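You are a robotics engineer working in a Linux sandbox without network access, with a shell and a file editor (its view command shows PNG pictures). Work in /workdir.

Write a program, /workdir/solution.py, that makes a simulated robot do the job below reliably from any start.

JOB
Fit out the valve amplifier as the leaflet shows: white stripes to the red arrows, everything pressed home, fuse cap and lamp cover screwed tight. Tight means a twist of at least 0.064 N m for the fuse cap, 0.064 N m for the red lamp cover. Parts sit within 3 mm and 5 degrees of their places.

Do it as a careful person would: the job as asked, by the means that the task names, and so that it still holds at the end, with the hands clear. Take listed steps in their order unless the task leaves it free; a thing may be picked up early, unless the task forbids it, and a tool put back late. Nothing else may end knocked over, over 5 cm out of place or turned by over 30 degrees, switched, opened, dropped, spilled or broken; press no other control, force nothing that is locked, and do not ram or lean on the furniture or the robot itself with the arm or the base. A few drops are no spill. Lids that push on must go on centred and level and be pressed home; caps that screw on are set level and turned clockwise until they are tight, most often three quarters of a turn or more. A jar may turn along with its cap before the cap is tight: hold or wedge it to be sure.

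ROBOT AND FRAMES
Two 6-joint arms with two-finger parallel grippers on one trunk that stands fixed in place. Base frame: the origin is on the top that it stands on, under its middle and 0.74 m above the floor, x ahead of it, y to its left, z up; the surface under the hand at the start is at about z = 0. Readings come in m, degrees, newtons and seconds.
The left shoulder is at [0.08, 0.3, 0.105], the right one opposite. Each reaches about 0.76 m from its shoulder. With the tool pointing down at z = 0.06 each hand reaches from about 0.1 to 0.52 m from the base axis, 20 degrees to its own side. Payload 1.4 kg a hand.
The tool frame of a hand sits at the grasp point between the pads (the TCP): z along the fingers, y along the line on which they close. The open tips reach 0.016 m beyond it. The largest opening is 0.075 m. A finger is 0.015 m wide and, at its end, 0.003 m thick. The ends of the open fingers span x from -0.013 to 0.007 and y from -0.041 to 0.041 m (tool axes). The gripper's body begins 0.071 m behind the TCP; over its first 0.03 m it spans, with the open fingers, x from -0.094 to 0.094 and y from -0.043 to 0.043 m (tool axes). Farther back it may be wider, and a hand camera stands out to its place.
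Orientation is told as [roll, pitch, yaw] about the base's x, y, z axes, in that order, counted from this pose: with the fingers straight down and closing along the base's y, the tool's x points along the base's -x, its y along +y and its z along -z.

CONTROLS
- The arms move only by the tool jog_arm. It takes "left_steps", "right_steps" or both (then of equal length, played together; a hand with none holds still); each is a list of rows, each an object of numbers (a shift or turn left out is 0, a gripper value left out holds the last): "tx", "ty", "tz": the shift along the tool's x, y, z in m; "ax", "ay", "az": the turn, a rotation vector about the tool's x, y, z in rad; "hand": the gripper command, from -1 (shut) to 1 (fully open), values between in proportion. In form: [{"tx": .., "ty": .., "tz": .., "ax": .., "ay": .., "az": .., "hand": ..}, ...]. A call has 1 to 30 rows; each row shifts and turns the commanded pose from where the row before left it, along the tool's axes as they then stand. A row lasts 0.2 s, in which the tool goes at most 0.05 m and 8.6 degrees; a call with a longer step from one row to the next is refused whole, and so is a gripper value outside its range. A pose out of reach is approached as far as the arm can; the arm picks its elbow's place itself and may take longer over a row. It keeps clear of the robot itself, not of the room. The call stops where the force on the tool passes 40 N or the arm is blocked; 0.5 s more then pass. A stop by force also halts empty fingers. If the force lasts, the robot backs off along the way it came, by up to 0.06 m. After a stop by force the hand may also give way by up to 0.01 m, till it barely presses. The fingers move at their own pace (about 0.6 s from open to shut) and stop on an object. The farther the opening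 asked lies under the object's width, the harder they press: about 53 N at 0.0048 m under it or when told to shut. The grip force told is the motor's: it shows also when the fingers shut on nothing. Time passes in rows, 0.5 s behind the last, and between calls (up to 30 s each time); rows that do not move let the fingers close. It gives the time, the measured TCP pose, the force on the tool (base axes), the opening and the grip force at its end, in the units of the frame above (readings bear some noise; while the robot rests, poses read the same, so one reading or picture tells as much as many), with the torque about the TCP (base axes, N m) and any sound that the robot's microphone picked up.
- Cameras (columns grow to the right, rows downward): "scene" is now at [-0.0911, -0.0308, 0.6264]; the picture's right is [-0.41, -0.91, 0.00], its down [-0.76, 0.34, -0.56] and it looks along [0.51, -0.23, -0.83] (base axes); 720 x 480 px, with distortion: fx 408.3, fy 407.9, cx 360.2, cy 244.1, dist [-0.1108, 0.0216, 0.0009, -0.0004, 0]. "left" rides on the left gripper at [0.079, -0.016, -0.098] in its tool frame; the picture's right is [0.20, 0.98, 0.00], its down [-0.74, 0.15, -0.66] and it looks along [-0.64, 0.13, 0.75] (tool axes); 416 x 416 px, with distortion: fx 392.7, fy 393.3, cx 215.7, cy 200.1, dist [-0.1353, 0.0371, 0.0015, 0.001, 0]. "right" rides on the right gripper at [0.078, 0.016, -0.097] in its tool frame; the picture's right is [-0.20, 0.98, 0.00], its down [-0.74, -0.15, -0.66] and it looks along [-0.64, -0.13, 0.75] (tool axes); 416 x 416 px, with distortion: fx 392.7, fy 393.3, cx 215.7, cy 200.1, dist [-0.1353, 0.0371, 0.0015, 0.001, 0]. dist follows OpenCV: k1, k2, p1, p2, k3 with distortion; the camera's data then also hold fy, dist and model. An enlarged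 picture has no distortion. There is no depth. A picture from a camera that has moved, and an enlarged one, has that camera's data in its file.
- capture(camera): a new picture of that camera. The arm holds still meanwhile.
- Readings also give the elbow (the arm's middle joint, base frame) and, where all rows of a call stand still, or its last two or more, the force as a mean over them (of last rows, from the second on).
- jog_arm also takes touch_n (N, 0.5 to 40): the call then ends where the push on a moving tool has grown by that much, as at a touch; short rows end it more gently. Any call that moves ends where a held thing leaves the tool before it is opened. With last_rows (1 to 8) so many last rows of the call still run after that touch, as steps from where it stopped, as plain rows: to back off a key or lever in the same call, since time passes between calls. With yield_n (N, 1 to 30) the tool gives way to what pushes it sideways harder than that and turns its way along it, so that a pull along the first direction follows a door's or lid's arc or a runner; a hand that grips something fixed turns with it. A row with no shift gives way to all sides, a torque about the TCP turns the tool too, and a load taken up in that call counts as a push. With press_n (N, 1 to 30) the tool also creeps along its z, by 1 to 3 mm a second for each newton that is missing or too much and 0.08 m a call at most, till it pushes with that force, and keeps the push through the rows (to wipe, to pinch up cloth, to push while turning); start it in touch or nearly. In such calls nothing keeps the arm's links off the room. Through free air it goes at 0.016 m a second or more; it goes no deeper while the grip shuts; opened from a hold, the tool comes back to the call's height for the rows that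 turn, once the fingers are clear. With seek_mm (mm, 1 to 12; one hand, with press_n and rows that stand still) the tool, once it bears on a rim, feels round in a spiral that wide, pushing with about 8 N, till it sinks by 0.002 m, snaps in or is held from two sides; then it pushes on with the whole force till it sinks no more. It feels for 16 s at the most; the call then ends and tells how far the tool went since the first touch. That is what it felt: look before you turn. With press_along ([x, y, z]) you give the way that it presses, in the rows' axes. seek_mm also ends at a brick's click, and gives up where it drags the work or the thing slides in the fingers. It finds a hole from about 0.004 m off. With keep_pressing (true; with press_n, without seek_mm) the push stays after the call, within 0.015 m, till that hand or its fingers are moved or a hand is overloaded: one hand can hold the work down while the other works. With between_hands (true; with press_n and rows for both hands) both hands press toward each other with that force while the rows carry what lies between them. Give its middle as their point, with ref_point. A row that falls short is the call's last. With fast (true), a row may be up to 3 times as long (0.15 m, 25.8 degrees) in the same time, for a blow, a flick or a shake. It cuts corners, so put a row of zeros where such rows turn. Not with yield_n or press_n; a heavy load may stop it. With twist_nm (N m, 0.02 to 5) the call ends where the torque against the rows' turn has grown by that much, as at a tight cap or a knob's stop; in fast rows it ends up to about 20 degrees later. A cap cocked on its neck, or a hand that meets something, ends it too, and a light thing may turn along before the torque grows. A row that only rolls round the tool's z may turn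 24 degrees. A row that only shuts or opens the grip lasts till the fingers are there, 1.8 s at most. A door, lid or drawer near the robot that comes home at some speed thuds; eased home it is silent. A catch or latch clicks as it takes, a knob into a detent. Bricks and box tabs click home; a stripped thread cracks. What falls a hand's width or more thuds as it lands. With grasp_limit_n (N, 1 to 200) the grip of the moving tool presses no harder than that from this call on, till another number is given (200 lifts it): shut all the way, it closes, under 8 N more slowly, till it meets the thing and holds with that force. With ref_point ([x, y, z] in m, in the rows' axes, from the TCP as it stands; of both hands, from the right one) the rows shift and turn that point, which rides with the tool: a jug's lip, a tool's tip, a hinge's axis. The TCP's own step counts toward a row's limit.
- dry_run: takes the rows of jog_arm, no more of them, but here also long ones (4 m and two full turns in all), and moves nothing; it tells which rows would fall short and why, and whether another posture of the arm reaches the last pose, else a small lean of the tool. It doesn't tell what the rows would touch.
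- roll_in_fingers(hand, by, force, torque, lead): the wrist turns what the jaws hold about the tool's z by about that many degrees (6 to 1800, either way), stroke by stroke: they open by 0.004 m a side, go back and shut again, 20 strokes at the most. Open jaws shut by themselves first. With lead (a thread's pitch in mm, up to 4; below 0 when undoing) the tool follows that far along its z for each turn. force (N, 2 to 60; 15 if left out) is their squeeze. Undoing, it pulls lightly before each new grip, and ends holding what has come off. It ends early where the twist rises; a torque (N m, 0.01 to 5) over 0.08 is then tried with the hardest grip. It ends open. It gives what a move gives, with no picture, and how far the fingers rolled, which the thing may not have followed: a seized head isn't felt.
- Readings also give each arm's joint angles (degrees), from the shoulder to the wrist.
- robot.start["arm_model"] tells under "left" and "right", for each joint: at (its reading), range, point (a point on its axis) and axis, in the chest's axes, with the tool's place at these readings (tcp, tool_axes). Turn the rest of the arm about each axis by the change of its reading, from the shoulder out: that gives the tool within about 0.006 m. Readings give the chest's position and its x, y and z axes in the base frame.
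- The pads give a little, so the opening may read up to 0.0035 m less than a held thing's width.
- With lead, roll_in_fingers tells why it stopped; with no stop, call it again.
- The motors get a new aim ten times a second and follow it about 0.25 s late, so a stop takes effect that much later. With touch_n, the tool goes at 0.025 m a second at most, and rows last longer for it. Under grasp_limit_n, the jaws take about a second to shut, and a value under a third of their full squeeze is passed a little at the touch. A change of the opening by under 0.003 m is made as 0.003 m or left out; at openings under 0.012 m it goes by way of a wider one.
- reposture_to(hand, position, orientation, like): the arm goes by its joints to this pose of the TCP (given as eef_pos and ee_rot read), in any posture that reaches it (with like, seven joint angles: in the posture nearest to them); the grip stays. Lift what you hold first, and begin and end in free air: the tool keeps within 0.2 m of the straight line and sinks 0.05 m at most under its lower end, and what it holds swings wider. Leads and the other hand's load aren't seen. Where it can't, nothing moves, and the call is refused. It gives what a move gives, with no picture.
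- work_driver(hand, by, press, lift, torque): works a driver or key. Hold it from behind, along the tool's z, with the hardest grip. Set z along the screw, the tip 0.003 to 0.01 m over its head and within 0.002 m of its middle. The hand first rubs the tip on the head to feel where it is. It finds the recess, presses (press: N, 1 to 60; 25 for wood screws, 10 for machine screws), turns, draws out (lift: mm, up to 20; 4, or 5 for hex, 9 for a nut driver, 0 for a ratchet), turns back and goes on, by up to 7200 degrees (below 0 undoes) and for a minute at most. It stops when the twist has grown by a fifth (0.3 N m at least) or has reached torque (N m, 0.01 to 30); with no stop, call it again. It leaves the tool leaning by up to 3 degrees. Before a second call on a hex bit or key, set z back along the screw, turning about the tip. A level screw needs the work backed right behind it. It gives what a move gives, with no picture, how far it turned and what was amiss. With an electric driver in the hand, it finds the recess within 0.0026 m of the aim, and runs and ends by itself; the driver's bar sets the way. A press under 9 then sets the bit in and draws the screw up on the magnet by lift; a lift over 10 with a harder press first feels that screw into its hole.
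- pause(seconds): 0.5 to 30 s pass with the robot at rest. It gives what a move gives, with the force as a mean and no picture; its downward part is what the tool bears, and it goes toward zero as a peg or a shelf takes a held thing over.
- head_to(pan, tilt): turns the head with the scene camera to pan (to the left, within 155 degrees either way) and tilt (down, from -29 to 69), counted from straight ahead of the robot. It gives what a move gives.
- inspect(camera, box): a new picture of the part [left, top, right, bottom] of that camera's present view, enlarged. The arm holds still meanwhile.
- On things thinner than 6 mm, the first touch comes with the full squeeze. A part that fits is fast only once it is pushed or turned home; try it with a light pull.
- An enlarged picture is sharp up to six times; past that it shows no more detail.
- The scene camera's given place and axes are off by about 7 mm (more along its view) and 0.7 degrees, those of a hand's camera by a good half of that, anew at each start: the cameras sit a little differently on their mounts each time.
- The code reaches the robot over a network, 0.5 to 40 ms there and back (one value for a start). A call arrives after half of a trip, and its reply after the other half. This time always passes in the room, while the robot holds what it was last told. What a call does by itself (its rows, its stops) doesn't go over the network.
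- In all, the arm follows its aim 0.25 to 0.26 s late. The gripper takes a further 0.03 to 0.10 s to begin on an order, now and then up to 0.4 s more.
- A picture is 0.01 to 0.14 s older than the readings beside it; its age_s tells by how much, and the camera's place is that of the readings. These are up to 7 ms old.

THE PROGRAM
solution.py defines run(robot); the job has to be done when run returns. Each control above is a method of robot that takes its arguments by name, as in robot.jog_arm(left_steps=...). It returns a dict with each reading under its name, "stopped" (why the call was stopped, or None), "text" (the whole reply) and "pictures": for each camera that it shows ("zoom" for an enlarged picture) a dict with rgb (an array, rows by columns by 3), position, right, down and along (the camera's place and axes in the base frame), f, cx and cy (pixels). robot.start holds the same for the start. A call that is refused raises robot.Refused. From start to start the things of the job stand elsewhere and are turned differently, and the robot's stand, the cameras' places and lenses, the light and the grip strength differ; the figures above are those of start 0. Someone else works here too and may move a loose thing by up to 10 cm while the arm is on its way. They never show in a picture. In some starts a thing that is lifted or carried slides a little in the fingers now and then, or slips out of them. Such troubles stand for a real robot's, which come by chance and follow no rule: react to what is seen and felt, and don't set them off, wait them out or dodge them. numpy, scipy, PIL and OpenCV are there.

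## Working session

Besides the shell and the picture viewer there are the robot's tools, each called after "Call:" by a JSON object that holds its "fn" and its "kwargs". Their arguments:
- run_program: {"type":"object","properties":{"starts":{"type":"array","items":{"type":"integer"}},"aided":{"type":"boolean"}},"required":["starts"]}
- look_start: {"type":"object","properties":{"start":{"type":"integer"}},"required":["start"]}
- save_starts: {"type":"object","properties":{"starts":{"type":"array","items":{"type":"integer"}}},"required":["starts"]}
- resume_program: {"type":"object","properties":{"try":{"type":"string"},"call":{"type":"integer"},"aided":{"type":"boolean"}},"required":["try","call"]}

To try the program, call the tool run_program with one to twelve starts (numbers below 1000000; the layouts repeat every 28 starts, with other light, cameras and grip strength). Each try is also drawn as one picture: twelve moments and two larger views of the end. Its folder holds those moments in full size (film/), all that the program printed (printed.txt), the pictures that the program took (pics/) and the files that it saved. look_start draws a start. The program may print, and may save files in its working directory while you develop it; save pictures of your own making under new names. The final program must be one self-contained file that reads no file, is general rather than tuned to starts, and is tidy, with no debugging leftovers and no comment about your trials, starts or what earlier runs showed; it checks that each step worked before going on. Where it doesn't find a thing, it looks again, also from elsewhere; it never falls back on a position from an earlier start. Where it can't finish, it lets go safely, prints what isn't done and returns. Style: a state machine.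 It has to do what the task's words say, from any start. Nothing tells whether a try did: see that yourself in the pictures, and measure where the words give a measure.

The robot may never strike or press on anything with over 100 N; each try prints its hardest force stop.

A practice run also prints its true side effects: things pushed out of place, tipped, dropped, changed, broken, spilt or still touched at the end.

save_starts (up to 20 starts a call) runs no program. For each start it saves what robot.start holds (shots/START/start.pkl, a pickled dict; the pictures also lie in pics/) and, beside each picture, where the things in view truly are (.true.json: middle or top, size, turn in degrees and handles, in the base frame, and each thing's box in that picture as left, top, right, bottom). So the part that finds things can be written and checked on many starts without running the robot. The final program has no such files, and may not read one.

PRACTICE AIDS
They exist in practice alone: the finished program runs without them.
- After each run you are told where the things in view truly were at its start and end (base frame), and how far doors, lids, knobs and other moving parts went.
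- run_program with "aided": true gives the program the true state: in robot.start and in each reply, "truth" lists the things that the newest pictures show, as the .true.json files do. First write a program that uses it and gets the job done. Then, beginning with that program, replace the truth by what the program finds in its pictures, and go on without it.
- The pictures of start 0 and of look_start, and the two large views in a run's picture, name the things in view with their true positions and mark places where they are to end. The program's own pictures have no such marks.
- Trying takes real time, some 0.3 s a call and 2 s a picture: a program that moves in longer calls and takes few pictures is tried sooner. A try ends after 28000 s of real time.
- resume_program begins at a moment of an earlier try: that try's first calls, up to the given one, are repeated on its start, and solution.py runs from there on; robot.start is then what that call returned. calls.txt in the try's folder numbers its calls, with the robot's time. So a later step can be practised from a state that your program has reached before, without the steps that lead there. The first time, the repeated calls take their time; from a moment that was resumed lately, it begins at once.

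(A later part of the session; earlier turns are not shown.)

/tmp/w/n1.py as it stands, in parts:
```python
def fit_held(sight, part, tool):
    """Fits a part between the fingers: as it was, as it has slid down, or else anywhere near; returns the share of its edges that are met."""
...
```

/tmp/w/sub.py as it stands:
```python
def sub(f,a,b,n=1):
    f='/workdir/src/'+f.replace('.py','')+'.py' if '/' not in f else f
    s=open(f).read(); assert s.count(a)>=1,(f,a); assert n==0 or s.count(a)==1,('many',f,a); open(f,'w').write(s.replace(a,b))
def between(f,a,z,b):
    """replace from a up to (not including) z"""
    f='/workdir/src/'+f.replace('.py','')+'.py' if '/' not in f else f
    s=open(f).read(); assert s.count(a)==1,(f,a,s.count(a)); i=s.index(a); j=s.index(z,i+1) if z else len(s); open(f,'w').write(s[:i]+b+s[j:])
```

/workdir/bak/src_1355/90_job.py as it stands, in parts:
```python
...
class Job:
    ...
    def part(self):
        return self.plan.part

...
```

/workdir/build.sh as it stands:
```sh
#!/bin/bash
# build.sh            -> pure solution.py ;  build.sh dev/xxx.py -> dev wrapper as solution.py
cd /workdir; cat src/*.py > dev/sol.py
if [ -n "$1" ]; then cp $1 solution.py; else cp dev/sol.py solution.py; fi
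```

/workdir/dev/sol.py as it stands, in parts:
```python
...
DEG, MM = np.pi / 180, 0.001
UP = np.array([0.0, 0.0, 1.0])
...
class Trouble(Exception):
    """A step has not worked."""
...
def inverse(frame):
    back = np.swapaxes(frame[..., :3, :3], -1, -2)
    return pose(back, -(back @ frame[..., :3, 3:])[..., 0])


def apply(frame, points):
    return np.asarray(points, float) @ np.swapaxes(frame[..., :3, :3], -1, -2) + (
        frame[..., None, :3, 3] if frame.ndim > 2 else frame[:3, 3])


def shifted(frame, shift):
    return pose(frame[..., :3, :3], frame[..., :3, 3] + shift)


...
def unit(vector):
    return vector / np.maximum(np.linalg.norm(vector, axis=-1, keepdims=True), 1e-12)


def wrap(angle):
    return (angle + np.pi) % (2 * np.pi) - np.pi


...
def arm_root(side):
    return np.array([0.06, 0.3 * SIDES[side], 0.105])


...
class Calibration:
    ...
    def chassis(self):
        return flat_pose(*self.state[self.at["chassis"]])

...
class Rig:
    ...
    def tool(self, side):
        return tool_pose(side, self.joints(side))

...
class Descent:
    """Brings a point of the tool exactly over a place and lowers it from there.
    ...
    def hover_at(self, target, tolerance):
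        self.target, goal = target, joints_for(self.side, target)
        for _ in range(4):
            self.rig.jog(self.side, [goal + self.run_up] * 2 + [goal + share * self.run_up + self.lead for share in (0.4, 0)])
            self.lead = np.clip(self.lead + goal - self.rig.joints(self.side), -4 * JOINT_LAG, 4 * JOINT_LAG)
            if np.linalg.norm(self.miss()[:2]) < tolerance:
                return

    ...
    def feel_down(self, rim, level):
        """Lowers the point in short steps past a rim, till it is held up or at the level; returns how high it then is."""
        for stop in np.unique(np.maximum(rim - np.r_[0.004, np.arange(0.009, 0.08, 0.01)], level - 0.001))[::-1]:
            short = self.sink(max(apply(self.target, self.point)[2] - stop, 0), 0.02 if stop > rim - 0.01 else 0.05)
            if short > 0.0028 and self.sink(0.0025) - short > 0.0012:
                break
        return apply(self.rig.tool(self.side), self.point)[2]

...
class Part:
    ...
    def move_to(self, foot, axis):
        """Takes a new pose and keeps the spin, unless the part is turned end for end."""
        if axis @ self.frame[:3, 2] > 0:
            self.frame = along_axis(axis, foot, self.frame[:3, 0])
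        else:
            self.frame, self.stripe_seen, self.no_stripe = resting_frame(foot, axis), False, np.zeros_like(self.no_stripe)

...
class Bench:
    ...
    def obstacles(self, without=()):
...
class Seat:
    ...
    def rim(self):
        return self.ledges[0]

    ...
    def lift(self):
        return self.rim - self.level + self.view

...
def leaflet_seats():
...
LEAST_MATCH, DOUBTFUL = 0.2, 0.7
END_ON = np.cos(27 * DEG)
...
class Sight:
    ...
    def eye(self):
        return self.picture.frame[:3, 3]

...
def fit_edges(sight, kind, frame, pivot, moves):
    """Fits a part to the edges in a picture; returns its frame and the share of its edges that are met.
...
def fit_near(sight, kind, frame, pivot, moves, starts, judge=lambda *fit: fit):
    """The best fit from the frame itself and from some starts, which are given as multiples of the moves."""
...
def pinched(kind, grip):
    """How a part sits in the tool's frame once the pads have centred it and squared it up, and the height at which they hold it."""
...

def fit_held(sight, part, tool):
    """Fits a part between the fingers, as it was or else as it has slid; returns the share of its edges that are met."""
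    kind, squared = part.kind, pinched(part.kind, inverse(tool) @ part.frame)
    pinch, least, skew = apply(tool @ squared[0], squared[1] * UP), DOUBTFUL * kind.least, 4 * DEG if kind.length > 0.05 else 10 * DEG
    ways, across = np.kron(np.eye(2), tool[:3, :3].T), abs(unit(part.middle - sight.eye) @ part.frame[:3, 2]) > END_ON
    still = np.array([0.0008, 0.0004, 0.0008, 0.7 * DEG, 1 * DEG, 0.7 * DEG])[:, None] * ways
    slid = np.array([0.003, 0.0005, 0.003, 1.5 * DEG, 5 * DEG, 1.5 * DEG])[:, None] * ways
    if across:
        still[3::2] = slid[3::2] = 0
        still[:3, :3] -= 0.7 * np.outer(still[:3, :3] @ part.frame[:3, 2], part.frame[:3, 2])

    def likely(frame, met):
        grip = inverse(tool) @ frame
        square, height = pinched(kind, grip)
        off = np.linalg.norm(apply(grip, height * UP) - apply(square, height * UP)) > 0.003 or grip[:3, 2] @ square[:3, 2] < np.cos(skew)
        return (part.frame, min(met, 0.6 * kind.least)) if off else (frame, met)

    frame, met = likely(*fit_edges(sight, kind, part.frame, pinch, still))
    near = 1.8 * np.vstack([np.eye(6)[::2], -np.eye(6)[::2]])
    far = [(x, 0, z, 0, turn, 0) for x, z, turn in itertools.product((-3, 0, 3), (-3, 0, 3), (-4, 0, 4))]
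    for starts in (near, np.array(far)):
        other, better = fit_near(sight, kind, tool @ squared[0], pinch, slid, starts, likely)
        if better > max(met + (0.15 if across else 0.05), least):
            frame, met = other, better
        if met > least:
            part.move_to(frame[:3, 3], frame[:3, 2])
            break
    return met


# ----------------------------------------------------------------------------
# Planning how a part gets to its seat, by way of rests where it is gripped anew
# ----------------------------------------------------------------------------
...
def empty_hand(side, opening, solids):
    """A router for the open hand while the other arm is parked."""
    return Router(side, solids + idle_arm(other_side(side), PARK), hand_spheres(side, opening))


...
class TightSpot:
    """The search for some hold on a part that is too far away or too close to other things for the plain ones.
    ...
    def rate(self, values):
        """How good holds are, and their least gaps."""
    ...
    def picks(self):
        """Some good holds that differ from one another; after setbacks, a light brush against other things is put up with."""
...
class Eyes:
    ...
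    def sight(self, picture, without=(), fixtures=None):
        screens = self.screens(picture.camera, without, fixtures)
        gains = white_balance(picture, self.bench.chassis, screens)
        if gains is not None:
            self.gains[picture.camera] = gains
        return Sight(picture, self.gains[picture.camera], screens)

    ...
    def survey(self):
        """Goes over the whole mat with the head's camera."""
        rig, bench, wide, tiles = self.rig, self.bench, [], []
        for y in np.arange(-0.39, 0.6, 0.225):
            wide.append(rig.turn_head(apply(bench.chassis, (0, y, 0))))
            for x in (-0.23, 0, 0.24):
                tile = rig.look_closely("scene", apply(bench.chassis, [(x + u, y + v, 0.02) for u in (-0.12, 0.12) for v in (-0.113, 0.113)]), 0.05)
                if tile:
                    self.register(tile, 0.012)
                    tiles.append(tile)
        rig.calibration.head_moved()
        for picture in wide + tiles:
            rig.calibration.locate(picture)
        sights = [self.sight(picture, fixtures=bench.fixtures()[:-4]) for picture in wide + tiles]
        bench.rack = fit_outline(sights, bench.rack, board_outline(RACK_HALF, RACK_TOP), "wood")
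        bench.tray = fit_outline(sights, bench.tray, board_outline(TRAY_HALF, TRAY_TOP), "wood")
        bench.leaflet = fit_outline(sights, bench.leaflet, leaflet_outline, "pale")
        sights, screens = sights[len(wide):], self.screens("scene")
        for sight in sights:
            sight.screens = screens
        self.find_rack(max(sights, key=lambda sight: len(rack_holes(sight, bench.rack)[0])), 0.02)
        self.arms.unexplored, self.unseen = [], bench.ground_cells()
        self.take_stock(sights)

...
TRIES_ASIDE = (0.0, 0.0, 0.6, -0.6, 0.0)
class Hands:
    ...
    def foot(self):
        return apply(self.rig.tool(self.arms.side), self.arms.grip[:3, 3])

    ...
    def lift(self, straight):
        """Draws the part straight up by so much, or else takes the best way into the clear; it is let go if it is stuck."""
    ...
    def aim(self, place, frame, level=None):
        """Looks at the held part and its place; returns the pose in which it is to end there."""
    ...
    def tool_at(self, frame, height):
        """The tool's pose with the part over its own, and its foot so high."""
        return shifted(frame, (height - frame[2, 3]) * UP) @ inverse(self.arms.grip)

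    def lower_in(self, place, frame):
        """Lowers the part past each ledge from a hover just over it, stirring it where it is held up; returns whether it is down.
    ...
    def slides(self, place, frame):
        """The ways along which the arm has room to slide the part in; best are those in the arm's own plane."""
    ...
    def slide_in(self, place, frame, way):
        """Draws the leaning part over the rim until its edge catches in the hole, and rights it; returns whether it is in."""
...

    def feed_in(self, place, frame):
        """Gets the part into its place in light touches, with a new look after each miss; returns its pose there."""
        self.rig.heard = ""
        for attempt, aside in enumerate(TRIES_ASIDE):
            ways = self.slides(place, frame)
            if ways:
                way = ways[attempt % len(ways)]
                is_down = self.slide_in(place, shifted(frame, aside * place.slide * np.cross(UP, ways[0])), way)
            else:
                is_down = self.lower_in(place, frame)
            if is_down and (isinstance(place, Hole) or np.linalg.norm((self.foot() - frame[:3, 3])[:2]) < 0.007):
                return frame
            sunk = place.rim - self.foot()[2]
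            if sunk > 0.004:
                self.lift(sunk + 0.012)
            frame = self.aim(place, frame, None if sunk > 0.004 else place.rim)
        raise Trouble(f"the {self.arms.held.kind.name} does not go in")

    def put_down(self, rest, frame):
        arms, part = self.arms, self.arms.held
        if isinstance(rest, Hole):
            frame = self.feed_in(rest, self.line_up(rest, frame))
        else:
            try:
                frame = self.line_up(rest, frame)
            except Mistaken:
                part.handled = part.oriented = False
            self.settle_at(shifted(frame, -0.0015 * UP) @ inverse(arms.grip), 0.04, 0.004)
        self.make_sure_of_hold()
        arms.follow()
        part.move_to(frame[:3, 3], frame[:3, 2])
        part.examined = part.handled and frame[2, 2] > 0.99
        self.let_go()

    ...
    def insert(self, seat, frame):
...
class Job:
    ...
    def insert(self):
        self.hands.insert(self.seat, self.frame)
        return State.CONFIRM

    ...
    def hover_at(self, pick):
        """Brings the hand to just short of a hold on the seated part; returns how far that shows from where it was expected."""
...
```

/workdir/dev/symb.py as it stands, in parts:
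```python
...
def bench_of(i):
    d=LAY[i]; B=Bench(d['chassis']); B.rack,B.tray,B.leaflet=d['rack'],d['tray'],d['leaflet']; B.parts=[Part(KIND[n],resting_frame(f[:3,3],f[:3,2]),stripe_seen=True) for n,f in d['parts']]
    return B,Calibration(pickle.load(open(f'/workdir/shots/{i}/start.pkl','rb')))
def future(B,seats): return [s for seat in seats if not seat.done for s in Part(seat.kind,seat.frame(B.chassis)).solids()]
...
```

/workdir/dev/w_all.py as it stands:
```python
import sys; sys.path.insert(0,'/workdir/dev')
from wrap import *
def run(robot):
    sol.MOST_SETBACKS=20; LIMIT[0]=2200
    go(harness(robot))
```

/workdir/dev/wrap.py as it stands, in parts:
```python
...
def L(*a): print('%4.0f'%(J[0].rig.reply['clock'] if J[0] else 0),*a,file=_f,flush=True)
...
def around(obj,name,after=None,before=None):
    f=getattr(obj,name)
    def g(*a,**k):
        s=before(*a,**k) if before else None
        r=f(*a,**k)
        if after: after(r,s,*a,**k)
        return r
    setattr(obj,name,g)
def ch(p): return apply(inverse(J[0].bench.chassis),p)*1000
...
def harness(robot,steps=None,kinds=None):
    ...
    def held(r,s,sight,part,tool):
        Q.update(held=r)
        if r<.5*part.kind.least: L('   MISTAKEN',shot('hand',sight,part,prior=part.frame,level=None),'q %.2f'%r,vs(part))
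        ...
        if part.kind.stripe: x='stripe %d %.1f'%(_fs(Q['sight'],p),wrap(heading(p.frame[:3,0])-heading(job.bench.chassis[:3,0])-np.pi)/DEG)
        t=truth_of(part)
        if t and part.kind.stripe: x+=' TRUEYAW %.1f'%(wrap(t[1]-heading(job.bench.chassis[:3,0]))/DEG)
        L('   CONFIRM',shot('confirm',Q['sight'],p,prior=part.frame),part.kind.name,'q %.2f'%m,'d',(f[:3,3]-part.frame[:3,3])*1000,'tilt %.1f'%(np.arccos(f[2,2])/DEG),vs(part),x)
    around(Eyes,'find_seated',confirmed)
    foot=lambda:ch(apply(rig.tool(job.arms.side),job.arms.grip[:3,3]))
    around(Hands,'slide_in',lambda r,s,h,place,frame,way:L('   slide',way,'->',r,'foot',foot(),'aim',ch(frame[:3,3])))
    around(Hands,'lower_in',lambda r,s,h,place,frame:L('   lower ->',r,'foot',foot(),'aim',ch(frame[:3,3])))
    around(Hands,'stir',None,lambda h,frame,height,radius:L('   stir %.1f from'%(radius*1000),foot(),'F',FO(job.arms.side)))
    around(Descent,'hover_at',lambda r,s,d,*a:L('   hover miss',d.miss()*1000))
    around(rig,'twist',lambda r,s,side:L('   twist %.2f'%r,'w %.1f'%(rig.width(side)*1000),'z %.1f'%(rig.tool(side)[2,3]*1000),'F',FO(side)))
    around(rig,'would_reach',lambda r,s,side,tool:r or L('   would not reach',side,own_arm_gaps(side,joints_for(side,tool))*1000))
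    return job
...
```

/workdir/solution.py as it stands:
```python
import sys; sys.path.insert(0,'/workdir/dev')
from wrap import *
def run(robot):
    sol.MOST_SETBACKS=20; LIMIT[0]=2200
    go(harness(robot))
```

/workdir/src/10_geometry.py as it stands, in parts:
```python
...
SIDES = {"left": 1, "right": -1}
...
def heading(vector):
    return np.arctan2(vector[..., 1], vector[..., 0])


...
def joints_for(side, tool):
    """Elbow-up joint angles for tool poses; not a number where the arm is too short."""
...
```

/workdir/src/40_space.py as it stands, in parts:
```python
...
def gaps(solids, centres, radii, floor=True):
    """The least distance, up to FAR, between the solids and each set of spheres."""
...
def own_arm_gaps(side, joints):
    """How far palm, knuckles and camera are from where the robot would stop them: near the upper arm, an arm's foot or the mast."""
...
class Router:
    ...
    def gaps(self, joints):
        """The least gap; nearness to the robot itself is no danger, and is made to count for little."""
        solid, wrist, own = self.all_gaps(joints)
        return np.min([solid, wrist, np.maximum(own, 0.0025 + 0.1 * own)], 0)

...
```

```bash
cd /tmp/w; cat > e3.py <<'EOF'
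from sub import *
between('65_edges','def fit_held(',None,'''def fit_held(sight, part, tool):
    """Fits a part between the fingers: as it was, as it has slid down, or anywhere near; returns the share of its edges that are met."""
    kind, squared = part.kind, pinched(part.kind, inverse(tool) @ part.frame)
    pinch, least, skew = apply(tool @ squared[0], squared[1] * UP), DOUBTFUL * kind.least, 4 * DEG if kind.length > 0.05 else 10 * DEG
    pads, across = tool[:3, 1], abs(unit(part.middle - sight.eye) @ part.frame[:3, 2]) > END_ON
    down = unit(pads * pads[2] - UP)
    ways = np.kron(np.eye(2), [np.cross(pads, down), pads, down])
    still = np.array([0.0008, 0.0004, 0.0008, 0.7 * DEG, 1 * DEG, 0.7 * DEG])[:, None] * ways
    slid = np.array([0.0012, 0.0005, 0.003, 1.5 * DEG, 2 * DEG, 1.5 * DEG])[:, None] * ways
    loose = np.array([0.003, 0.0005, 0.003, 1.5 * DEG, 5 * DEG, 1.5 * DEG])[:, None] * ways
    if across:
        still[3::2] = slid[3::2] = loose[3::2] = 0
        still[:3, :3] -= 0.7 * np.outer(still[:3, :3] @ part.frame[:3, 2], part.frame[:3, 2])

    def likely(frame, met):
        grip = inverse(tool) @ frame
        square, height = pinched(kind, grip)
        off = np.linalg.norm(apply(grip, height * UP) - apply(square, height * UP)) > 0.003 or grip[:3, 2] @ square[:3, 2] < np.cos(skew)
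        return (part.frame, min(met, 0.6 * kind.least)) if off else (frame, met)

    frame, met = likely(*fit_edges(sight, kind, part.frame, pinch, still))
    lower, near = np.outer((1.5, 3), np.eye(6)[2]), 1.8 * np.vstack([np.eye(6)[::2], -np.eye(6)[::2]])
    far = np.array([(x, 0, z, 0, turn, 0) for x, z, turn in itertools.product((-3, 0, 3), (-3, 0, 3), (-4, 0, 4))])
    for moves, starts, gain in ((slid, lower, 0.05), (loose, near, 0.12), (loose, far, 0.05)):
        if starts is not far or met < least:
            other, better = fit_near(sight, kind, tool @ squared[0], pinch, moves, starts, likely)
            if better > max(met + gain + 0.1 * across, least):
                frame, met = other, better
    if met > least:
        part.move_to(frame[:3, 3], frame[:3, 2])
    return met
''')
sub('80_eyes','for y in np.arange(-0.39, 0.6, 0.225):','for y in (-0.39, -0.165, 0.51, 0.285, 0.06):')
EOF
python e3.py; cd /workdir; ./build.sh dev/w_all.py
grep -h "TROUBLE" runs/02[0-8]*/log.txt | sed 's/^ *[0-9]* //' | sed -E 's/(tall|short|rectifier) valve|blue capacitor|valve shield|cream knob|red lamp cover|fuse cap|pilot bulb|white fuse/X/' | sort | uniq -c | sort -rn; grep -l "left the tool\|slipped" runs/0[12]*/log.txt; grep -h -B6 -A8 "left the tool\|slipped" runs/02*/log.txt | cut -c1-220 | head -120
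```

```text
     22 TROUBLE in insert : the X does not go home
     22 TROUBLE in carry : there is no place for the X as it is held
     20 TROUBLE in set_down : the X does not go in
     12 TROUBLE in approach : no X shows where it was expected
     10 TROUBLE in insert : the stripe of the X does not show
      7 TROUBLE in screw : the right arm has stopped: stopped in row 5 (right hand): the held thing left the tool; the commanded pose is now the measured one
      7 TROUBLE in insert : jog_arm was refused: row 1 steps farther than a row can; nothing moved
      7 TROUBLE in approach : the X does not show from above the hold
      6 TROUBLE in set_down : jog_arm was refused: row 1 steps farther than a row can; nothing moved
      5 TROUBLE in carry : a pose is out of the right arm's reach
      4 TROUBLE in recover : jog_arm was refused: row 1 steps farther than a row can; nothing moved
      3 TROUBLE in set_down : the X sits too differently in the fingers
      3 TROUBLE in insert : the left arm has stopped: stopped in row 4 (left hand): the arm was blocked; the commanded pose is now the measured one
      3 TROUBLE in insert : the X does not go in
      3 TROUBLE in approach : there is no hold on the X
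      3 TROUBLE in approach : the left arm did not get through its move: out of reach
      2 TROUBLE in screw : the right arm has stopped: stopped in row 3 (right hand): the held thing left the tool; the commanded pose is now the measured one
      2 TROUBLE in insert : a pose is out of the right arm's reach
      2 TROUBLE in fasten : the right arm did not get through its move: stopped in row 18 (right hand): the held thing left the tool; the commanded pose is now the measured one
      2 TROUBLE in fasten : the X does not get tight
      2 TROUBLE in approach : there is no good view of the X
      2 TROUBLE in approach : no hold on the X stays good
      1 TROUBLE in set_down : the left arm has stopped: stopped in row 3 (left hand): the held thing left the tool; the commanded pose is now the measured one
      1 TROUBLE in screw : the right arm has stopped: stopped in row 4 (right hand): the held thing left the tool; the commanded pose is now the measured one
      1 TROUBLE in recover : the right arm did not get through its move: stopped in row 3 (right hand): the held thing left the tool; the commanded pose is now the measured one
      1 TROUBLE in recover : a pose is out of reach
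      1 TROUBLE in insert : the right arm has stopped: stopped in row 3 (right hand): the force on the tool passed its limit at 40 N (the readings are from after the stop); the commanded pose is now the measured one
      1 TROUBLE in insert : the X sits too differently in the fingers
      1 TROUBLE in insert : the X has loosened what is under it
      1 TROUBLE in grasp : what the fingers hold does not look like the X
      1 TROUBLE in grasp : the right arm has stopped: stopped in row 2 (right hand): the force on the tool passed its limit at 40 N (the readings are from after the stop); the commanded pose is now the measured one
      1 TROUBLE in grasp : the right arm did not get through its move: out of reach
      1 TROUBLE in grasp : a pose is out of the left arm's reach
      1 TROUBLE in fasten : the right arm did not get through its move: stopped in row 5 (right hand): the torque grew by the amount asked; the commanded pose is now the measured one
      1 TROUBLE in carry : the left arm did not get through its move: stopped in row 6 (left hand): the held thing left the tool; the commanded pose is now the measured one
      1 TROUBLE in approach : a pose is out of the right arm's reach
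runs/022_start4/log.txt
runs/024_start2/log.txt
runs/024_start4/log.txt
runs/025_start9/log.txt
runs/027_start16/log.txt
runs/027_start27/log.txt
runs/028_start3/log.txt
runs/028_start5/log.txt
runs/028_start6/log.txt
 136    sink 5.0 from [ 0.7 -0.2 -0. ] miss [-0.1 -0.1  0.4] at [ -64.4 -147.6   74.4] F [ 1.1 -0.1  2.3]
 137    sink 9.0 from [-0.1 -0.1  0.4] miss [ 0.3 -0.3  1.5] at [ -64.1 -147.8   66.5] F [-0.9 -1.4  2.4]
 138    push 4 foot [ -64.3 -148.1   66.2] F [0.1 0.3 3.3]
 138 insert cpu 0.2 
 316    ! jog_arm stopped in row 5 (right hand): the torque grew by the amount asked; the commanded pose is now the measured one
 317 TROUBLE in fasten : the right arm did not get through its move: stopped in row 5 (right hand): the torque grew by the amount asked; the commanded pose is now the measured one
 319    ! jog_arm stopped in row 3 (right hand): the held thing left the tool; the commanded pose is now the measured one
 320 TROUBLE in recover : the right arm did not get through its move: stopped in row 3 (right hand): the held thing left the tool; the commanded pose is now the measured one
 320    GIVE UP red lamp cover [ -65.2 -149.8   78.9]
 322 recover cpu 0.0 
 324 search cpu 0.4 [('blue capacitor', 1), ('red lamp cover', 1), ('pilot bulb', 1)] unseen 536
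 327 search cpu 0.9 [('red lamp cover', 1), ('pilot bulb', 1)] unseen 484
 334 search cpu 0.5 [('red lamp cover', 1), ('pilot bulb', 1)] unseen 453
 340 search cpu 0.4 [('red lamp cover', 1), ('pilot bulb', 1)] unseen 385
 345 search cpu 0.6 [('red lamp cover', 1), ('pilot bulb', 1)] unseen 328
 347 search cpu 0.4 [('red lamp cover', 1), ('pilot bulb', 1)] unseen 316
--
 398    check #53 q 0.67 moved [ 0.8  0.3 -0.6] stripe 0 or 1 err [-1.3  1.6  1.3] tyaw -150/120 ttilt 90
 398    level 1.3 -> [-0.1  0.1 -0.2]
 398 approach cpu 0.6 
 401    take w 31.9 miss [ 1.   0.4 -0.5] F [1.2 1.5 1.3] g 57.8
 403    inhand #54 q 0.69 reg 0 stripe 0 d [ 0.1 -1.4  0.3] [-0.6 -0.4  0. ] foot [ -6.4 382.3  43. ] err [-2.2  1.9  0.4] tyaw -149/120 ttilt 90
 403 grasp cpu 0.2 
 405    ! jog_arm stopped in row 6 (left hand): the held thing left the tool; the commanded pose is now the measured one
 405 TROUBLE in carry : the left arm did not get through its move: stopped in row 6 (left hand): the held thing left the tool; the commanded pose is now the measured one
 405    GIVE UP blue capacitor [-26.7 417.9  44.4]
 407 recover cpu 0.0 
 410 search cpu 0.8 [('red lamp cover', 1)] unseen 457
 410 search cpu 0.0 [('red lamp cover', 1)] unseen 457
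 410 choose cpu 2.9 === blue capacitor at [172.2 251.5  17.2] stands 0 may_seat 1 cost 9.2 left
 416    check #55 q 0.49 moved [ 1.2 -0.5  0.1] stripe 0 or 1 err [-0.6  0.2  0.2] tyaw -17/-108 ttilt 90
 420    check #56 q 0.84 moved [-1.3 -0.2 -0.1] stripe 0 or 1 err [-1.6 -0.1  0.2] tyaw -17/-108 ttilt 90
 420    level 0.2 -> [-0.  0. -0.]
--
 325 recover cpu 0.0 
 325 choose cpu 0.0 
 327    CONFIRM #21 fuse cap q 0.60 d [-0.9  0.3 -3.8] tilt 0.6 err [-0.1  0.   3. ] tyaw -12/-106 ttilt 0 
 339    stroke of 20 at 19 T [-1.  8. 18.] F [3.8 1.6 1.8] w 0.0186 z 97.1
 349    stroke of 20 at 19 T [ 7. 14. 24.] F [6.1 2.  3. ] w 0.0186 z 97.5
 360    stroke of 20 at 19 T [ 0.  0. 13.] F [2.3 0.3 0.9] w 0.0186 z 96.7
 370    ! jog_arm stopped in row 18 (right hand): the held thing left the tool; the commanded pose is now the measured one
 370 TROUBLE in fasten : the right arm did not get through its move: stopped in row 18 (right hand): the held thing left the tool; the commanded pose is now the measured one
 372 recover cpu 0.0 
 372 choose cpu 0.0 
 374    CONFIRM #22 fuse cap q 0.62 d [ 0.4  0.6 -3.9] tilt 0.3 err [-0.1  0.   3. ] tyaw -12/-106 ttilt 0 
 385    stroke of 18 at 17 T [-4.  6. 24.] F [6.  0.4 2.4] w 0.019 z 97.4
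 394    stroke of 18 at 17 T [-8. -1. 25.] F [3.1 0.8 2. ] w 0.019 z 98.0
 403    stroke of 18 at 17 T [-7. -9. 25.] F [-2.1 -3.7  0.5] w 0.019 z 98.2
 413    stroke of 18 at 17 T [-5. -1. 19.] F [2.7 1.1 2.7] w 0.019 z 98.7
 423    stroke of 18 at 17 T [-7.  5. 13.] F [4.9 1.4 2.2] w 0.019 z 98.7
 432    stroke of 18 at 17 T [ -6. -10.  24.] F [3.3 1.6 3.5] w 0.019 z 98.4
 442    stroke of 18 at 17 T [ 1.  3. 29.] F [ 4.6 -0.2  2.9] w 0.019 z 98.3
 452    stroke of 18 at 17 T [-6. -9. 20.] F [-1.5 -1.8 -0.1] w 0.019 z 99.2
 461    ! jog_arm stopped in row 18 (right hand): the held thing left the tool; the commanded pose is now the measured one
 461 TROUBLE in fasten : the right arm did not get through its move: stopped in row 18 (right hand): the held thing left the tool; the commanded pose is now the measured one
 463 recover cpu 0.0 
 463 choose cpu 0.0 
 467    CONFIRM #23 fuse cap q 0.56 d [ 0.9  0.1 -4.2] tilt 0.0 err [-0.1  0.   3. ] tyaw -12/-106 ttilt 0 
 476    stroke of 12 at 11 T [-10.  -6.  23.] F [2.6 0.8 2.7] w 0.0188 z 97.9
 483    stroke of 12 at 11 T [-14.  10.  24.] F [4.5 2.1 3.2] w 0.0188 z 98.8
 491    stroke of 12 at 11 T [ 2. -6. 25.] F [-1.4 -2.3 -0.5] w 0.019 z 99.1
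 498    stroke of 12 at 11 T [-7. -6. 22.] F [0.5 0.6 3.7] w 0.019 z 99.3
 506    stroke of 12 at 11 T [-3. 10. 22.] F [5.3 1.2 3.8] w 0.019 z 99.1
--
 574    inhand #75 q 0.52 reg 0 stripe 0 d [-0.2 -0.1 -0.1] [ 0.1 -0.  -0. ] foot [-82.3 253.3  36.5] err [-1.6 -1.4  6.5] tyaw -150/119 ttilt 2
 574    rack n 0 d [0. 0.] 0.0
 580    push 4.0 foot [-92.3 248.3  19.4] F [0.3 0.8 1.5]
 580    slide [-0.9 -0.5  0. ] -> False foot [-92.3 248.3  19.4] aim [-82.  255.3   8. ]
 580    inhand #76 q 0.55 reg 0 stripe 0 d [ -0.1 -23.7   1.4] [-15.8   0.   -0. ] foot [-71.8 260.1  20.6] err [-2.5 -1.6  2.2] tyaw -150/119 ttilt 14
 580    rack n 2 d [ 6.7 -0.1] 0.0
 584    ! jog_arm stopped in row 3 (left hand): the held thing left the tool; the commanded pose is now the measured one
 584 TROUBLE in set_down : the left arm has stopped: stopped in row 3 (left hand): the held thing left the tool; the commanded pose is now the measured one
 584    GIVE UP blue capacitor [-81.  254.4  60.2]
 586 recover cpu 0.0 
 588 search cpu 0.6 [('blue capacitor', 1), ('cream knob', 1)] unseen 174
 590 search cpu 0.3 [('blue capacitor', 1), ('cream knob', 1)] unseen 147
 592 search cpu 0.4 [('blue capacitor', 1), ('cream knob', 1)] unseen 122
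 594 search cpu 0.3 [('blue capacitor', 1), ('cream knob', 1)] unseen 118
 594 search cpu 0.0 [('blue capacitor', 1), ('cream knob', 1)] unseen 118
 594 choose cpu 0.0 
--
 266 sq 20 g 16 w 16.3 shut -0.07 | to 72: turned 70 tq 0.08 lag 0.13 F [-4.8  2.4  0.1] | to 152: turned 80 tq -0.08 lag 0.06 F [-1.9  3.2 -1. ] | rest -0.10 open -0.02 lag 0.01 back 0 z 78.0 total 302
 276 sq 20 g 16 w 16.3 shut 0.00 | to 72: turned 72 tq 0.11 lag 0.30 F [-4.7  3.2  0.2] | to 152: turned 81 tq -0.01 lag 0.13 F [ 5.7 -1.2  4.3] | rest 0.02 open 0.02 lag 0.12 back 0 z 77.0 total 455
 288 sq 20 g 17 w 15.5 shut -0.04 | to 72: turned 69 tq -0.01 lag 0.12 F [ 1.7 -1.3  1.8] | to 152: turned 80 tq -0.02 lag 0.13 F [0.6 2.2 0.1] | rest 0.03 open 0.02 lag 0.03 back 0 z 77.0 total 604
 298 sq 20 g 16 w 16.3 shut 0.04 | to 72: turned 71 tq 0.08 lag 0.07 F [-0.1  0.   0.6] | to 152: turned 79 tq 0.09 lag 0.28 F [-3.9  3.4 -0.2] | rest 0.04 open -0.02 lag 0.07 back -1 z 77.0 total 754
 308 sq 20 g 17 w 15.5 shut -0.02 | to 72: turned 72 tq 0.11 lag 0.43 F [ 3.  -1.5  1.9] | to 152: turned 81 tq 0.08 lag 0.38 F [-3.7  3.   0.7] | rest 0.04 open -0.01 lag 0.25 back 0 z 76.0 total 907
 318 sq 20 g 16 w 15.5 shut 0.02 | to 72: turned 70 tq 0.08 lag 0.06 F [-0.6  0.2  5.2] | to 152: turned 77 tq -0.03 lag 0.15 F [ 3.3 -2.3  2.4] | rest 0.04 open -0.01 lag -0.30 back 0 z 76.0 total 1054
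 327    ! jog_arm stopped in row 5 (right hand): the held thing left the tool; the commanded pose is now the measured one
 327 TROUBLE in screw : the right arm has stopped: stopped in row 5 (right hand): the held thing left the tool; the commanded pose is now the measured one
 329 recover cpu 0.0 
 329 search cpu 0.0 [('short valve', 1)] unseen 354
 329 choose cpu 0.0 
 332    CONFIRM #25 red lamp cover q 0.75 d [-0.4  0.4  0.1] tilt 1.2 err [0.3 0.7 2.5] tyaw -155/136 ttilt 0 
 334 arc 160 toolz [   0.    0. -100.] grip z 95.9
 342 sq 20 g 16 w 15.5 shut -0.03 | to 72: turned 0 tq 0.26 lag 1.04 F [-1.3  1.2 -0.1] | to 152: turned 0 tq 0.25 lag 1.20 F [ 2.6 -4.4  2.7] | rest 0.21 open -0.01 lag 0.39 back 0 z 76.0 total 0
 352    ! jog_arm stopped in row 5 (right hand): the held thing left the tool; the commanded pose is now the measured one
 352 TROUBLE in screw : the right arm has stopped: stopped in row 5 (right hand): the held thing left the tool; the commanded pose is now the measured one
 354 recover cpu 0.0 
 354 search cpu 0.0 [('short valve', 1)] unseen 354
 354 choose cpu 0.0 
 359    CONFIRM #26 red lamp cover q 0.77 d [-1.6 -1.  -0.4] tilt 1.4 err [0.3 0.7 2.5] tyaw -155/136 ttilt 0 
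 362 arc 160 toolz [   0.    0. -100.] grip z 95.9
 370 sq 20 g 16 w 15.5 shut 0.01 | to 72: turned 0 tq 0.18 lag 0.90 F [0.  1.  2.6] | to 152: turned 0 tq 0.26 lag 1.43 F [ 3.  -5.1  3.6] | rest 0.17 open 0.07 lag 1.28 back 0 z 76.0 total 0
 380 sq 20 g 16 w 15.5 shut 0.04 | to 72: turned 0 tq 0.24 lag 1.22 F [1.5 0.9 2.9] | to 152: turned 0 tq 0.24 lag 1.39 F [-3.6  0.1  0.7] | rest 0.21 open 0.10 lag 0.94 back 0 z 76.0 total 0
 389 sq 30 g 26 w 15.2 shut -0.02 | to 72: turned 0 tq 0.32 lag 1.51 F [-4.5  2.3  0.3] | to 152: turned 0 tq 0.34 lag 1.77 F [-2.   1.   1.9] | rest 0.26 open 0.12 lag 0.85 back 0 z 76.0 total 0
 399 sq 30 g 26 w 15.2 shut 0.09 | to 72: turned 0 tq 0.32 lag 1.81 F [-6.4  4.4 -0.3] | to 152: turned 0 tq 0.33 lag 2.12 F [ 2.9 -0.9  3.8] | rest 0.28 open 0.05 lag 0.99 back 0 z 76.0 total 0
 409 sq 40 g 32 w 14.8 shut -0.09 | to 72: turned 0 tq 0.30 lag 1.69 F [-0.4  0.7  1. ] | to 152: turned 0 tq 0.31 lag 1.93 F [-0.9 -0.1  2.3] | rest 0.26 open 0.12 lag 1.26 back 0 z 76.0 total 0
 418 sq 40 g 32 w 14.8 shut -0.01 | to 72: turned 0 tq 0.30 lag 1.77 F [0.8 1.5 1.4] | to 152: turned 0 tq 0.34 lag 2.06 F [ 2.6 -3.1  3.5] | rest 0.21 open 0.03 lag 0.66 back 0 z 76.0 total 0
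 427 sq 56 g 54 w 14.8 shut -0.15 | to 72: turned 1 tq 0.53 lag 2.91 F [ 1.8 -1.7  3.1] | to 152: turned 0 tq 0.62 lag 3.29 F [ 4.3 -2.6  4.7] | rest 0.48 open 0.11 lag 1.02 back 1 z 76.0 total 1
 434    ! jog_arm stopped in row 5 (right hand): the held thing left the tool; the commanded pose is now the measured one
 434 TROUBLE in screw : the right arm has stopped: stopped in row 5 (right hand): the held thing left the tool; the commanded pose is now the measured one
 436 recover cpu 0.0 
 436 search cpu 0.0 [('short valve', 1)] unseen 354
 436 TIME LIMIT
 439 finish cpu 0.0 
 439 END real 404 cpu 58
--
 250 sq 40 g 35 w 14.9 shut 0.05 | to 72: turned 0 tq 0.24 lag 1.47 F [0.7 1.6 5.3] | to 152: turned 1 tq 0.37 lag 1.90 F [ 2.8 -0.3  4.3] | rest 0.19 open 0.06 lag 1.21 back 1 z 76.0 total 1083
 259 sq 40 g 36 w 14.9 shut -0.01 | to 72: turned 0 tq 0.28 lag 1.80 F [ 3.2 -3.5  3.8] | to 152: turned 1 tq 0.35 lag 2.32 F [ 5.5 -1.4  3.7] | rest 0.22 open 0.05 lag 0.89 back 1 z 76.0 total 1084
 268 sq 56 g 53 w 14.9 shut 0.05 | to 72: turned 1 tq 0.37 lag 2.24 F [-0.5  1.   2.3] | to 152: turned 0 tq 0.56 lag 2.72 F [-1.   2.3  0.6] | rest 0.41 open 0.12 lag 1.25 back 1 z 76.0 total 1085
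```

```bash
cd /tmp/w; cat > e4.py <<'EOF'
from sub import *
between('85_hands','    def feed_in(','    def put_down(','''    def touch_rim(self, place, frame):
        """Sets the part down on the rim beside the hole, to learn how high its foot is; returns whether it has met the rim."""
        rig, side = self.rig, self.arms.side
        beside_hole = shifted(frame, 2 * place.slide * unit(rig.tool(side)[:3, 1] * (1, 1, 0)))
        descent = Descent(rig, side, self.arms.grip[:3, 3], self.tool_at(beside_hole, place.rim + 0.008))
        descent.hover_at(descent.target, 0.001)
        return descent.feel_down(place.rim, place.rim - 0.011) > place.rim - 0.008

    def feed_in(self, place, frame):
        """Gets the part into its place in light touches, with a new look after each miss; returns its pose there."""
        self.rig.heard = ""
        for attempt, aside in enumerate(TRIES_ASIDE):
            ways = self.slides(place, frame)
            if ways:
                way = ways[attempt % len(ways)]
                is_down = self.slide_in(place, shifted(frame, aside * place.slide * np.cross(UP, ways[0])), way)
            else:
                is_down = self.lower_in(place, frame)
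            if is_down and (isinstance(place, Hole) or np.linalg.norm((self.foot() - frame[:3, 3])[:2]) < 0.007):
                return frame
            on_rim = self.foot()[2] > place.rim - 0.004
            if not on_rim and ways:
                self.lift(place.rim + 0.012 - self.foot()[2])
                on_rim = self.touch_rim(place, frame)
            if not on_rim:
                self.lift(place.rim + 0.012 - self.foot()[2])
            frame = self.aim(place, frame, place.rim if on_rim else None)
        raise Trouble(f"the {self.arms.held.kind.name} does not go in")

''')
sub('/workdir/dev/wrap.py',"    around(Hands,'stir'","    around(Hands,'touch_rim',lambda r,s,h,place,frame:L('   touch_rim ->',r,'foot',foot(),'aim',ch(frame[:3,3])))\n    around(Hands,'stir'")
sub('/workdir/dev/w_all.py','sol.MOST_SETBACKS=20; LIMIT[0]=2200','sol.MOST_SETBACKS=25; LIMIT[0]=2700')
EOF
python e4.py; cd /workdir; ./build.sh dev/w_all.py; python -c "
import sys; sys.path.insert(0,'dev'); import sol"; cd dev; export OMP_NUM_THREADS=1 OPENBLAS_NUM_THREADS=1; (timeout 300 python symb.py 17 & timeout 300 python symb.py 1; wait)
```

```text
17 legs 38 94s *blue:!l94l|tallva:l-50h r16S|tallva:r60h r16S|rectva:l120l l55h r16S|blueca:l60h r24S|blueca:l90l l55h r8S|shorva:r-55h l16S|shorva:r-60h l24S|shorva:r-90l r60h r8S|valvsh:r-50s r16S|valvsh:r-55s r16S|valvsh:r105l r55s r16S|whitfu:r8S|pilobu:r40s r8S|fuseca:r8S|redla:r90l r60s r8S|creakn:r8S|creakn:r16S|creakn:r8S|creakn:NOPICK[-20.8 -11.3]
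1 legs 41 95s *blue:r-90l|*valv:r105l|tallva:l-45h r8S|tallva:!l-51l r60h r8S|rectva:!l103l r60h r8S|blueca:r55h r8S|blueca:l105l l60h r8S|shorva:r-50h r8S|shorva:l-60h r16S|shorva:r-90l r60h r8S|valvsh:l55s r16S|valvsh:r-79l r55s r16S|valvsh:!r84l r55s r16S|whitfu:r8S|pilobu:r0S|fuseca:r45s r8S|redla:r-90l r55s r8S|creakn:r8S|creakn:r-0S|creakn:!r-22s r8S|-
```

```bash
cd /tmp/w; cat > k1.py <<'EOF'
import sys; sys.path.insert(0,'/workdir/dev')
from symb import *
for i in range(28):
    B,C=bench_of(i)
    for p in B.parts:
        d=min(np.linalg.norm((p.middle-arm_root(s))[:2]) for s in SIDES)
        if d<.125: print(i,p.kind.name,'mid',p.middle*1000,'d %.0f'%(d*1000),'stands',p.stands)
print(arm_root('left'))
EOF
python k1.py
```

```text
0 short valve mid [ 126. -209.   14.] d 112 stands False
0 red lamp cover mid [ 130. -398.    9.] d 120 stands False
1 cream knob mid [ 144. -321.    9.] d 87 stands True
2 fuse cap mid [ 145. -227.    9.] d 112 stands True
3 cream knob mid [ 114. -375.    9.] d 92 stands True
4 cream knob mid [ 137. -215.    9.] d 115 stands True
5 short valve mid [133. 219.  14.] d 109 stands False
5 fuse cap mid [ 134. -352.    9.] d 90 stands True
6 short valve mid [ 134. -232.   14.] d 100 stands False
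6 cream knob mid [ 179. -291.    9.] d 119 stands True
8 tall valve mid [149. 279.  15.] d 91 stands False
8 blue capacitor mid [153. 378.  17.] d 121 stands False
8 cream knob mid [ 152. -282.    9.] d 94 stands True
9 cream knob mid [ 145. -216.    9.] d 120 stands True
10 red lamp cover mid [ 177. -300.    9.] d 117 stands False
12 short valve mid [154. 243.  14.] d 110 stands False
12 cream knob mid [ 143. -378.    9.] d 114 stands True
12 cream knob mid [ 146. -321.    9.] d 89 stands True
17 short valve mid [ 143. -223.   14.] d 113 stands False
17 cream knob mid [ 132. -291.    9.] d 73 stands True
19 short valve mid [151. 280.  14.] d 93 stands False
20 red lamp cover mid [ 183. -293.    9.] d 123 stands False
26 fuse cap mid [ 161. -287.    9.] d 102 stands True
[0.1 0.3 0.1]
```

```bash
cd /tmp/w; cat > k2.py <<'EOF'
import sys; sys.path.insert(0,'/workdir/dev')
from symb import *
i=int(sys.argv[1]); B,C=bench_of(i); seats=leaflet_seats()
p=min(B.parts,key=lambda p:min(np.linalg.norm((p.middle-arm_root(s))[:2]) for s in SIDES))
print(p.kind.name,p.middle*1000,'chassis',B.chassis[:3,3]*1000,heading(B.chassis[:3,0])/DEG)
B.parts=[p]
for name,solids in (('bare',B.obstacles([p])),('full',B.obstacles([p])+future(B,seats))):
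  for side in SIDES:
    for sb in (0,1,2,3):
        p.setbacks=sb; T=TightSpot(C,solids,p,side,PARK,1); pk=T.picks()
        print(name,side,sb,len(pk),[('%.1f'%k.cost,(k.tool[:3,2]*100).round().tolist(),round(own_arm_gaps(side,joints_for(side,k.tool))[0]*1000),round(empty_hand(side,k.opening,solids).gaps(joints_for(side,k.tool))[0]*1000)) for k in pk[:2]])
    v=np.random.default_rng(0).uniform(T.low,T.high,(60000,8)); room=np.concatenate([T.rate(x)[1] for x in np.array_split(v,20)]); b=np.argsort(-room)[:3]
    print('  best room',room[b]*1000,v[b,:3]/DEG, 'reachable',(room>-1).sum())
EOF
export OMP_NUM_THREADS=1 OPENBLAS_NUM_THREADS=1; python k2.py 17; sed -n 171,197p /workdir/src/40_space.py; grep -n "JOINT_LOW" /workdir/src/10_geometry.py
```

```text
cream knob [ 132. -291.    9.] chassis [ 340.5 -178.     0. ] 0.0
bare left 0 0 []
class Router:
    """Finds routes for one arm, with what rides on its tool, among solids."""

    ROOM, RANGE = 0.022, (JOINT_LOW + 7 * DEG, JOINT_HIGH - 7 * DEG)

    def __init__(self, side, solids, on_tool):
        self.side, self.solids, self.on_tool = side, solids, on_tool

    def all_gaps(self, joints):
        """How far the arm is from the solids, from losing its way, and from where the robot might stop it as too near to itself."""
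        return np.array([gaps(self.solids, *arm_spheres(self.side, joints, self.on_tool)), wrist_room(joints), own_arm_gaps(self.side, joints)])

    def gaps(self, joints):
        """The least gap; nearness to the robot itself is no danger, and is made to count for little."""
        solid, wrist, own = self.all_gaps(joints)
        return np.min([solid, wrist, np.maximum(own, 0.0025 + 0.1 * own)], 0)

    def ways_out(self, joints):
        """Postures above this one and nearer to the shoulder."""
        tool = tool_pose(self.side, joints)
        inward = unit((arm_root(self.side) - tool[:3, 3]) * (1, 1, 0))
        shifts = [UP * up + inward * back for up, back in ((0.03, 0), (0.07, 0), (0.12, 0), (0.07, 0.04), (0.13, 0.06), (0.19, 0.1))]
        found = joints_for(self.side, np.array([shifted(tool, shift) for shift in shifts + [-0.06 * tool[:3, 2]]]))
        raised = [joints - np.array([0, bend, 0, 0, 0, 0]) * DEG for bend in (8, 18, 32)]
        folded = [np.r_[joints[0], np.array([-20, 100, 60, 90]) * DEG, joints[5]]]
        return np.clip(np.concatenate([found[~np.isnan(found).any(1)], raised, folded]), *self.RANGE)

22:JOINT_LOW = np.array([-148, -88, 2, -88, 2, -118]) * DEG
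175:    low = np.maximum(JOINT_LOW, np.array([-148, -88, 30, -88, 12, -118]) * DEG)Traceback (most recent call last):
  File "/tmp/w/k2.py", line 11, in <module>
    print(name,side,sb,len(pk),[('%.1f'%k.cost,(k.tool[:3,2]*100).round().tolist(),round(own_arm_gaps(side,joints_for(side,k.tool))[0]*1000),round(empty_hand(side,k.opening,solids).gaps(joints_for(side,k.tool))[0]*1000)) for k in pk[:2]])
                                                                                                                                                   ~~~~~~~~~~~~~~~~~~~~~~~~~~~~~~~~~~~~~~^^^^^^^^^^^^^^^^^^^^^^^^^
  File "/workdir/dev/sol.py", line 969, in gaps
    solid, wrist, own = self.all_gaps(joints)
                        ~~~~~~~~~~~~~^^^^^^^^
  File "/workdir/dev/sol.py", line 965, in all_gaps
    return np.array([gaps(self.solids, *arm_spheres(self.side, joints, self.on_tool)), wrist_room(joints), own_arm_gaps(self.side, joints)])
           ~~~~~~~~^^^^^^^^^^^^^^^^^^^^^^^^^^^^^^^^^^^^^^^^^^^^^^^^^^^^^^^^^^^^^^^^^^^^^^^^^^^^^^^^^^^^^^^^^^^^^^^^^^^^^^^^^^^^^^^^^^^^^^^^^
ValueError: setting an array element with a sequence. The requested array has an inhomogeneous shape after 1 dimensions. The detected shape was (3,) + inhomogeneous part.
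```

```bash
cd /tmp/w; sed -i 's/\.gaps(joints_for(side,k.tool))\[0\]/.gaps(joints_for(side,k.tool)[None])[0]/' k2.py; export OMP_NUM_THREADS=1 OPENBLAS_NUM_THREADS=1; python k2.py 17
```

```text
cream knob [ 132. -291.    9.] chassis [ 340.5 -178.     0. ] 0.0
bare left 0 0 []
bare left 1 1 [('10.4', [-53.0, -67.0, -52.0], -24, 0)]
bare left 2 3 [('10.5', [-42.0, -73.0, -54.0], -26, 0), ('10.6', [-28.0, -49.0, -83.0], -19, -1)]
bare left 3 5 [('10.6', [-27.0, -71.0, -65.0], -31, -1), ('10.5', [-47.0, -73.0, -49.0], -22, 0)]
  best room [-0.8 -2.2 -2.3] [[-47.  -23.5  18.8]
 [-42.6 -25.1  25.4]
 [-36.6 -19.4  54.4]] reachable 10819
bare right 0 0 []
bare right 1 4 [('9.8', [-34.0, 43.0, -83.0], -19, 1), ('9.8', [-28.0, -43.0, -86.0], -23, 0)]
bare right 2 6 [('9.8', [-25.0, 14.0, -96.0], -22, 0), ('9.8', [-31.0, 50.0, -81.0], -19, 1)]
bare right 3 6 [('9.8', [-35.0, 47.0, -81.0], -20, 0), ('9.8', [-26.0, 23.0, -94.0], -22, 0)]
  best room [1.2 1.1 1.1] [[ 21.9 -14.4  47.5]
 [ 15.7 -28.2   3.8]
 [ 18.6 -20.9  -9. ]] reachable 28683
full left 0 0 []
full left 1 1 [('10.4', [-53.0, -67.0, -52.0], -24, 0)]
full left 2 3 [('10.5', [-42.0, -73.0, -54.0], -26, 0), ('10.6', [-28.0, -49.0, -83.0], -19, -1)]
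full left 3 5 [('10.6', [-27.0, -71.0, -65.0], -31, -1), ('10.5', [-47.0, -73.0, -49.0], -22, 0)]
  best room [-0.8 -2.2 -2.3] [[-47.  -23.5  18.8]
 [-42.6 -25.1  25.4]
 [-36.6 -19.4  54.4]] reachable 10819
full right 0 0 []
full right 1 5 [('9.8', [-34.0, 43.0, -83.0], -19, 1), ('9.8', [-28.0, -43.0, -86.0], -21, 0)]
full right 2 6 [('9.8', [-25.0, 14.0, -96.0], -22, 0), ('9.8', [-31.0, 50.0, -81.0], -19, 1)]
full right 3 6 [('9.8', [-35.0, 47.0, -81.0], -20, 0), ('9.8', [-26.0, 23.0, -94.0], -22, 0)]
  best room [1.2 1.1 1.1] [[ 21.9 -14.4  47.5]
 [ 15.7 -28.2   3.8]
 [ 18.6 -20.9  -9. ]] reachable 28683
```

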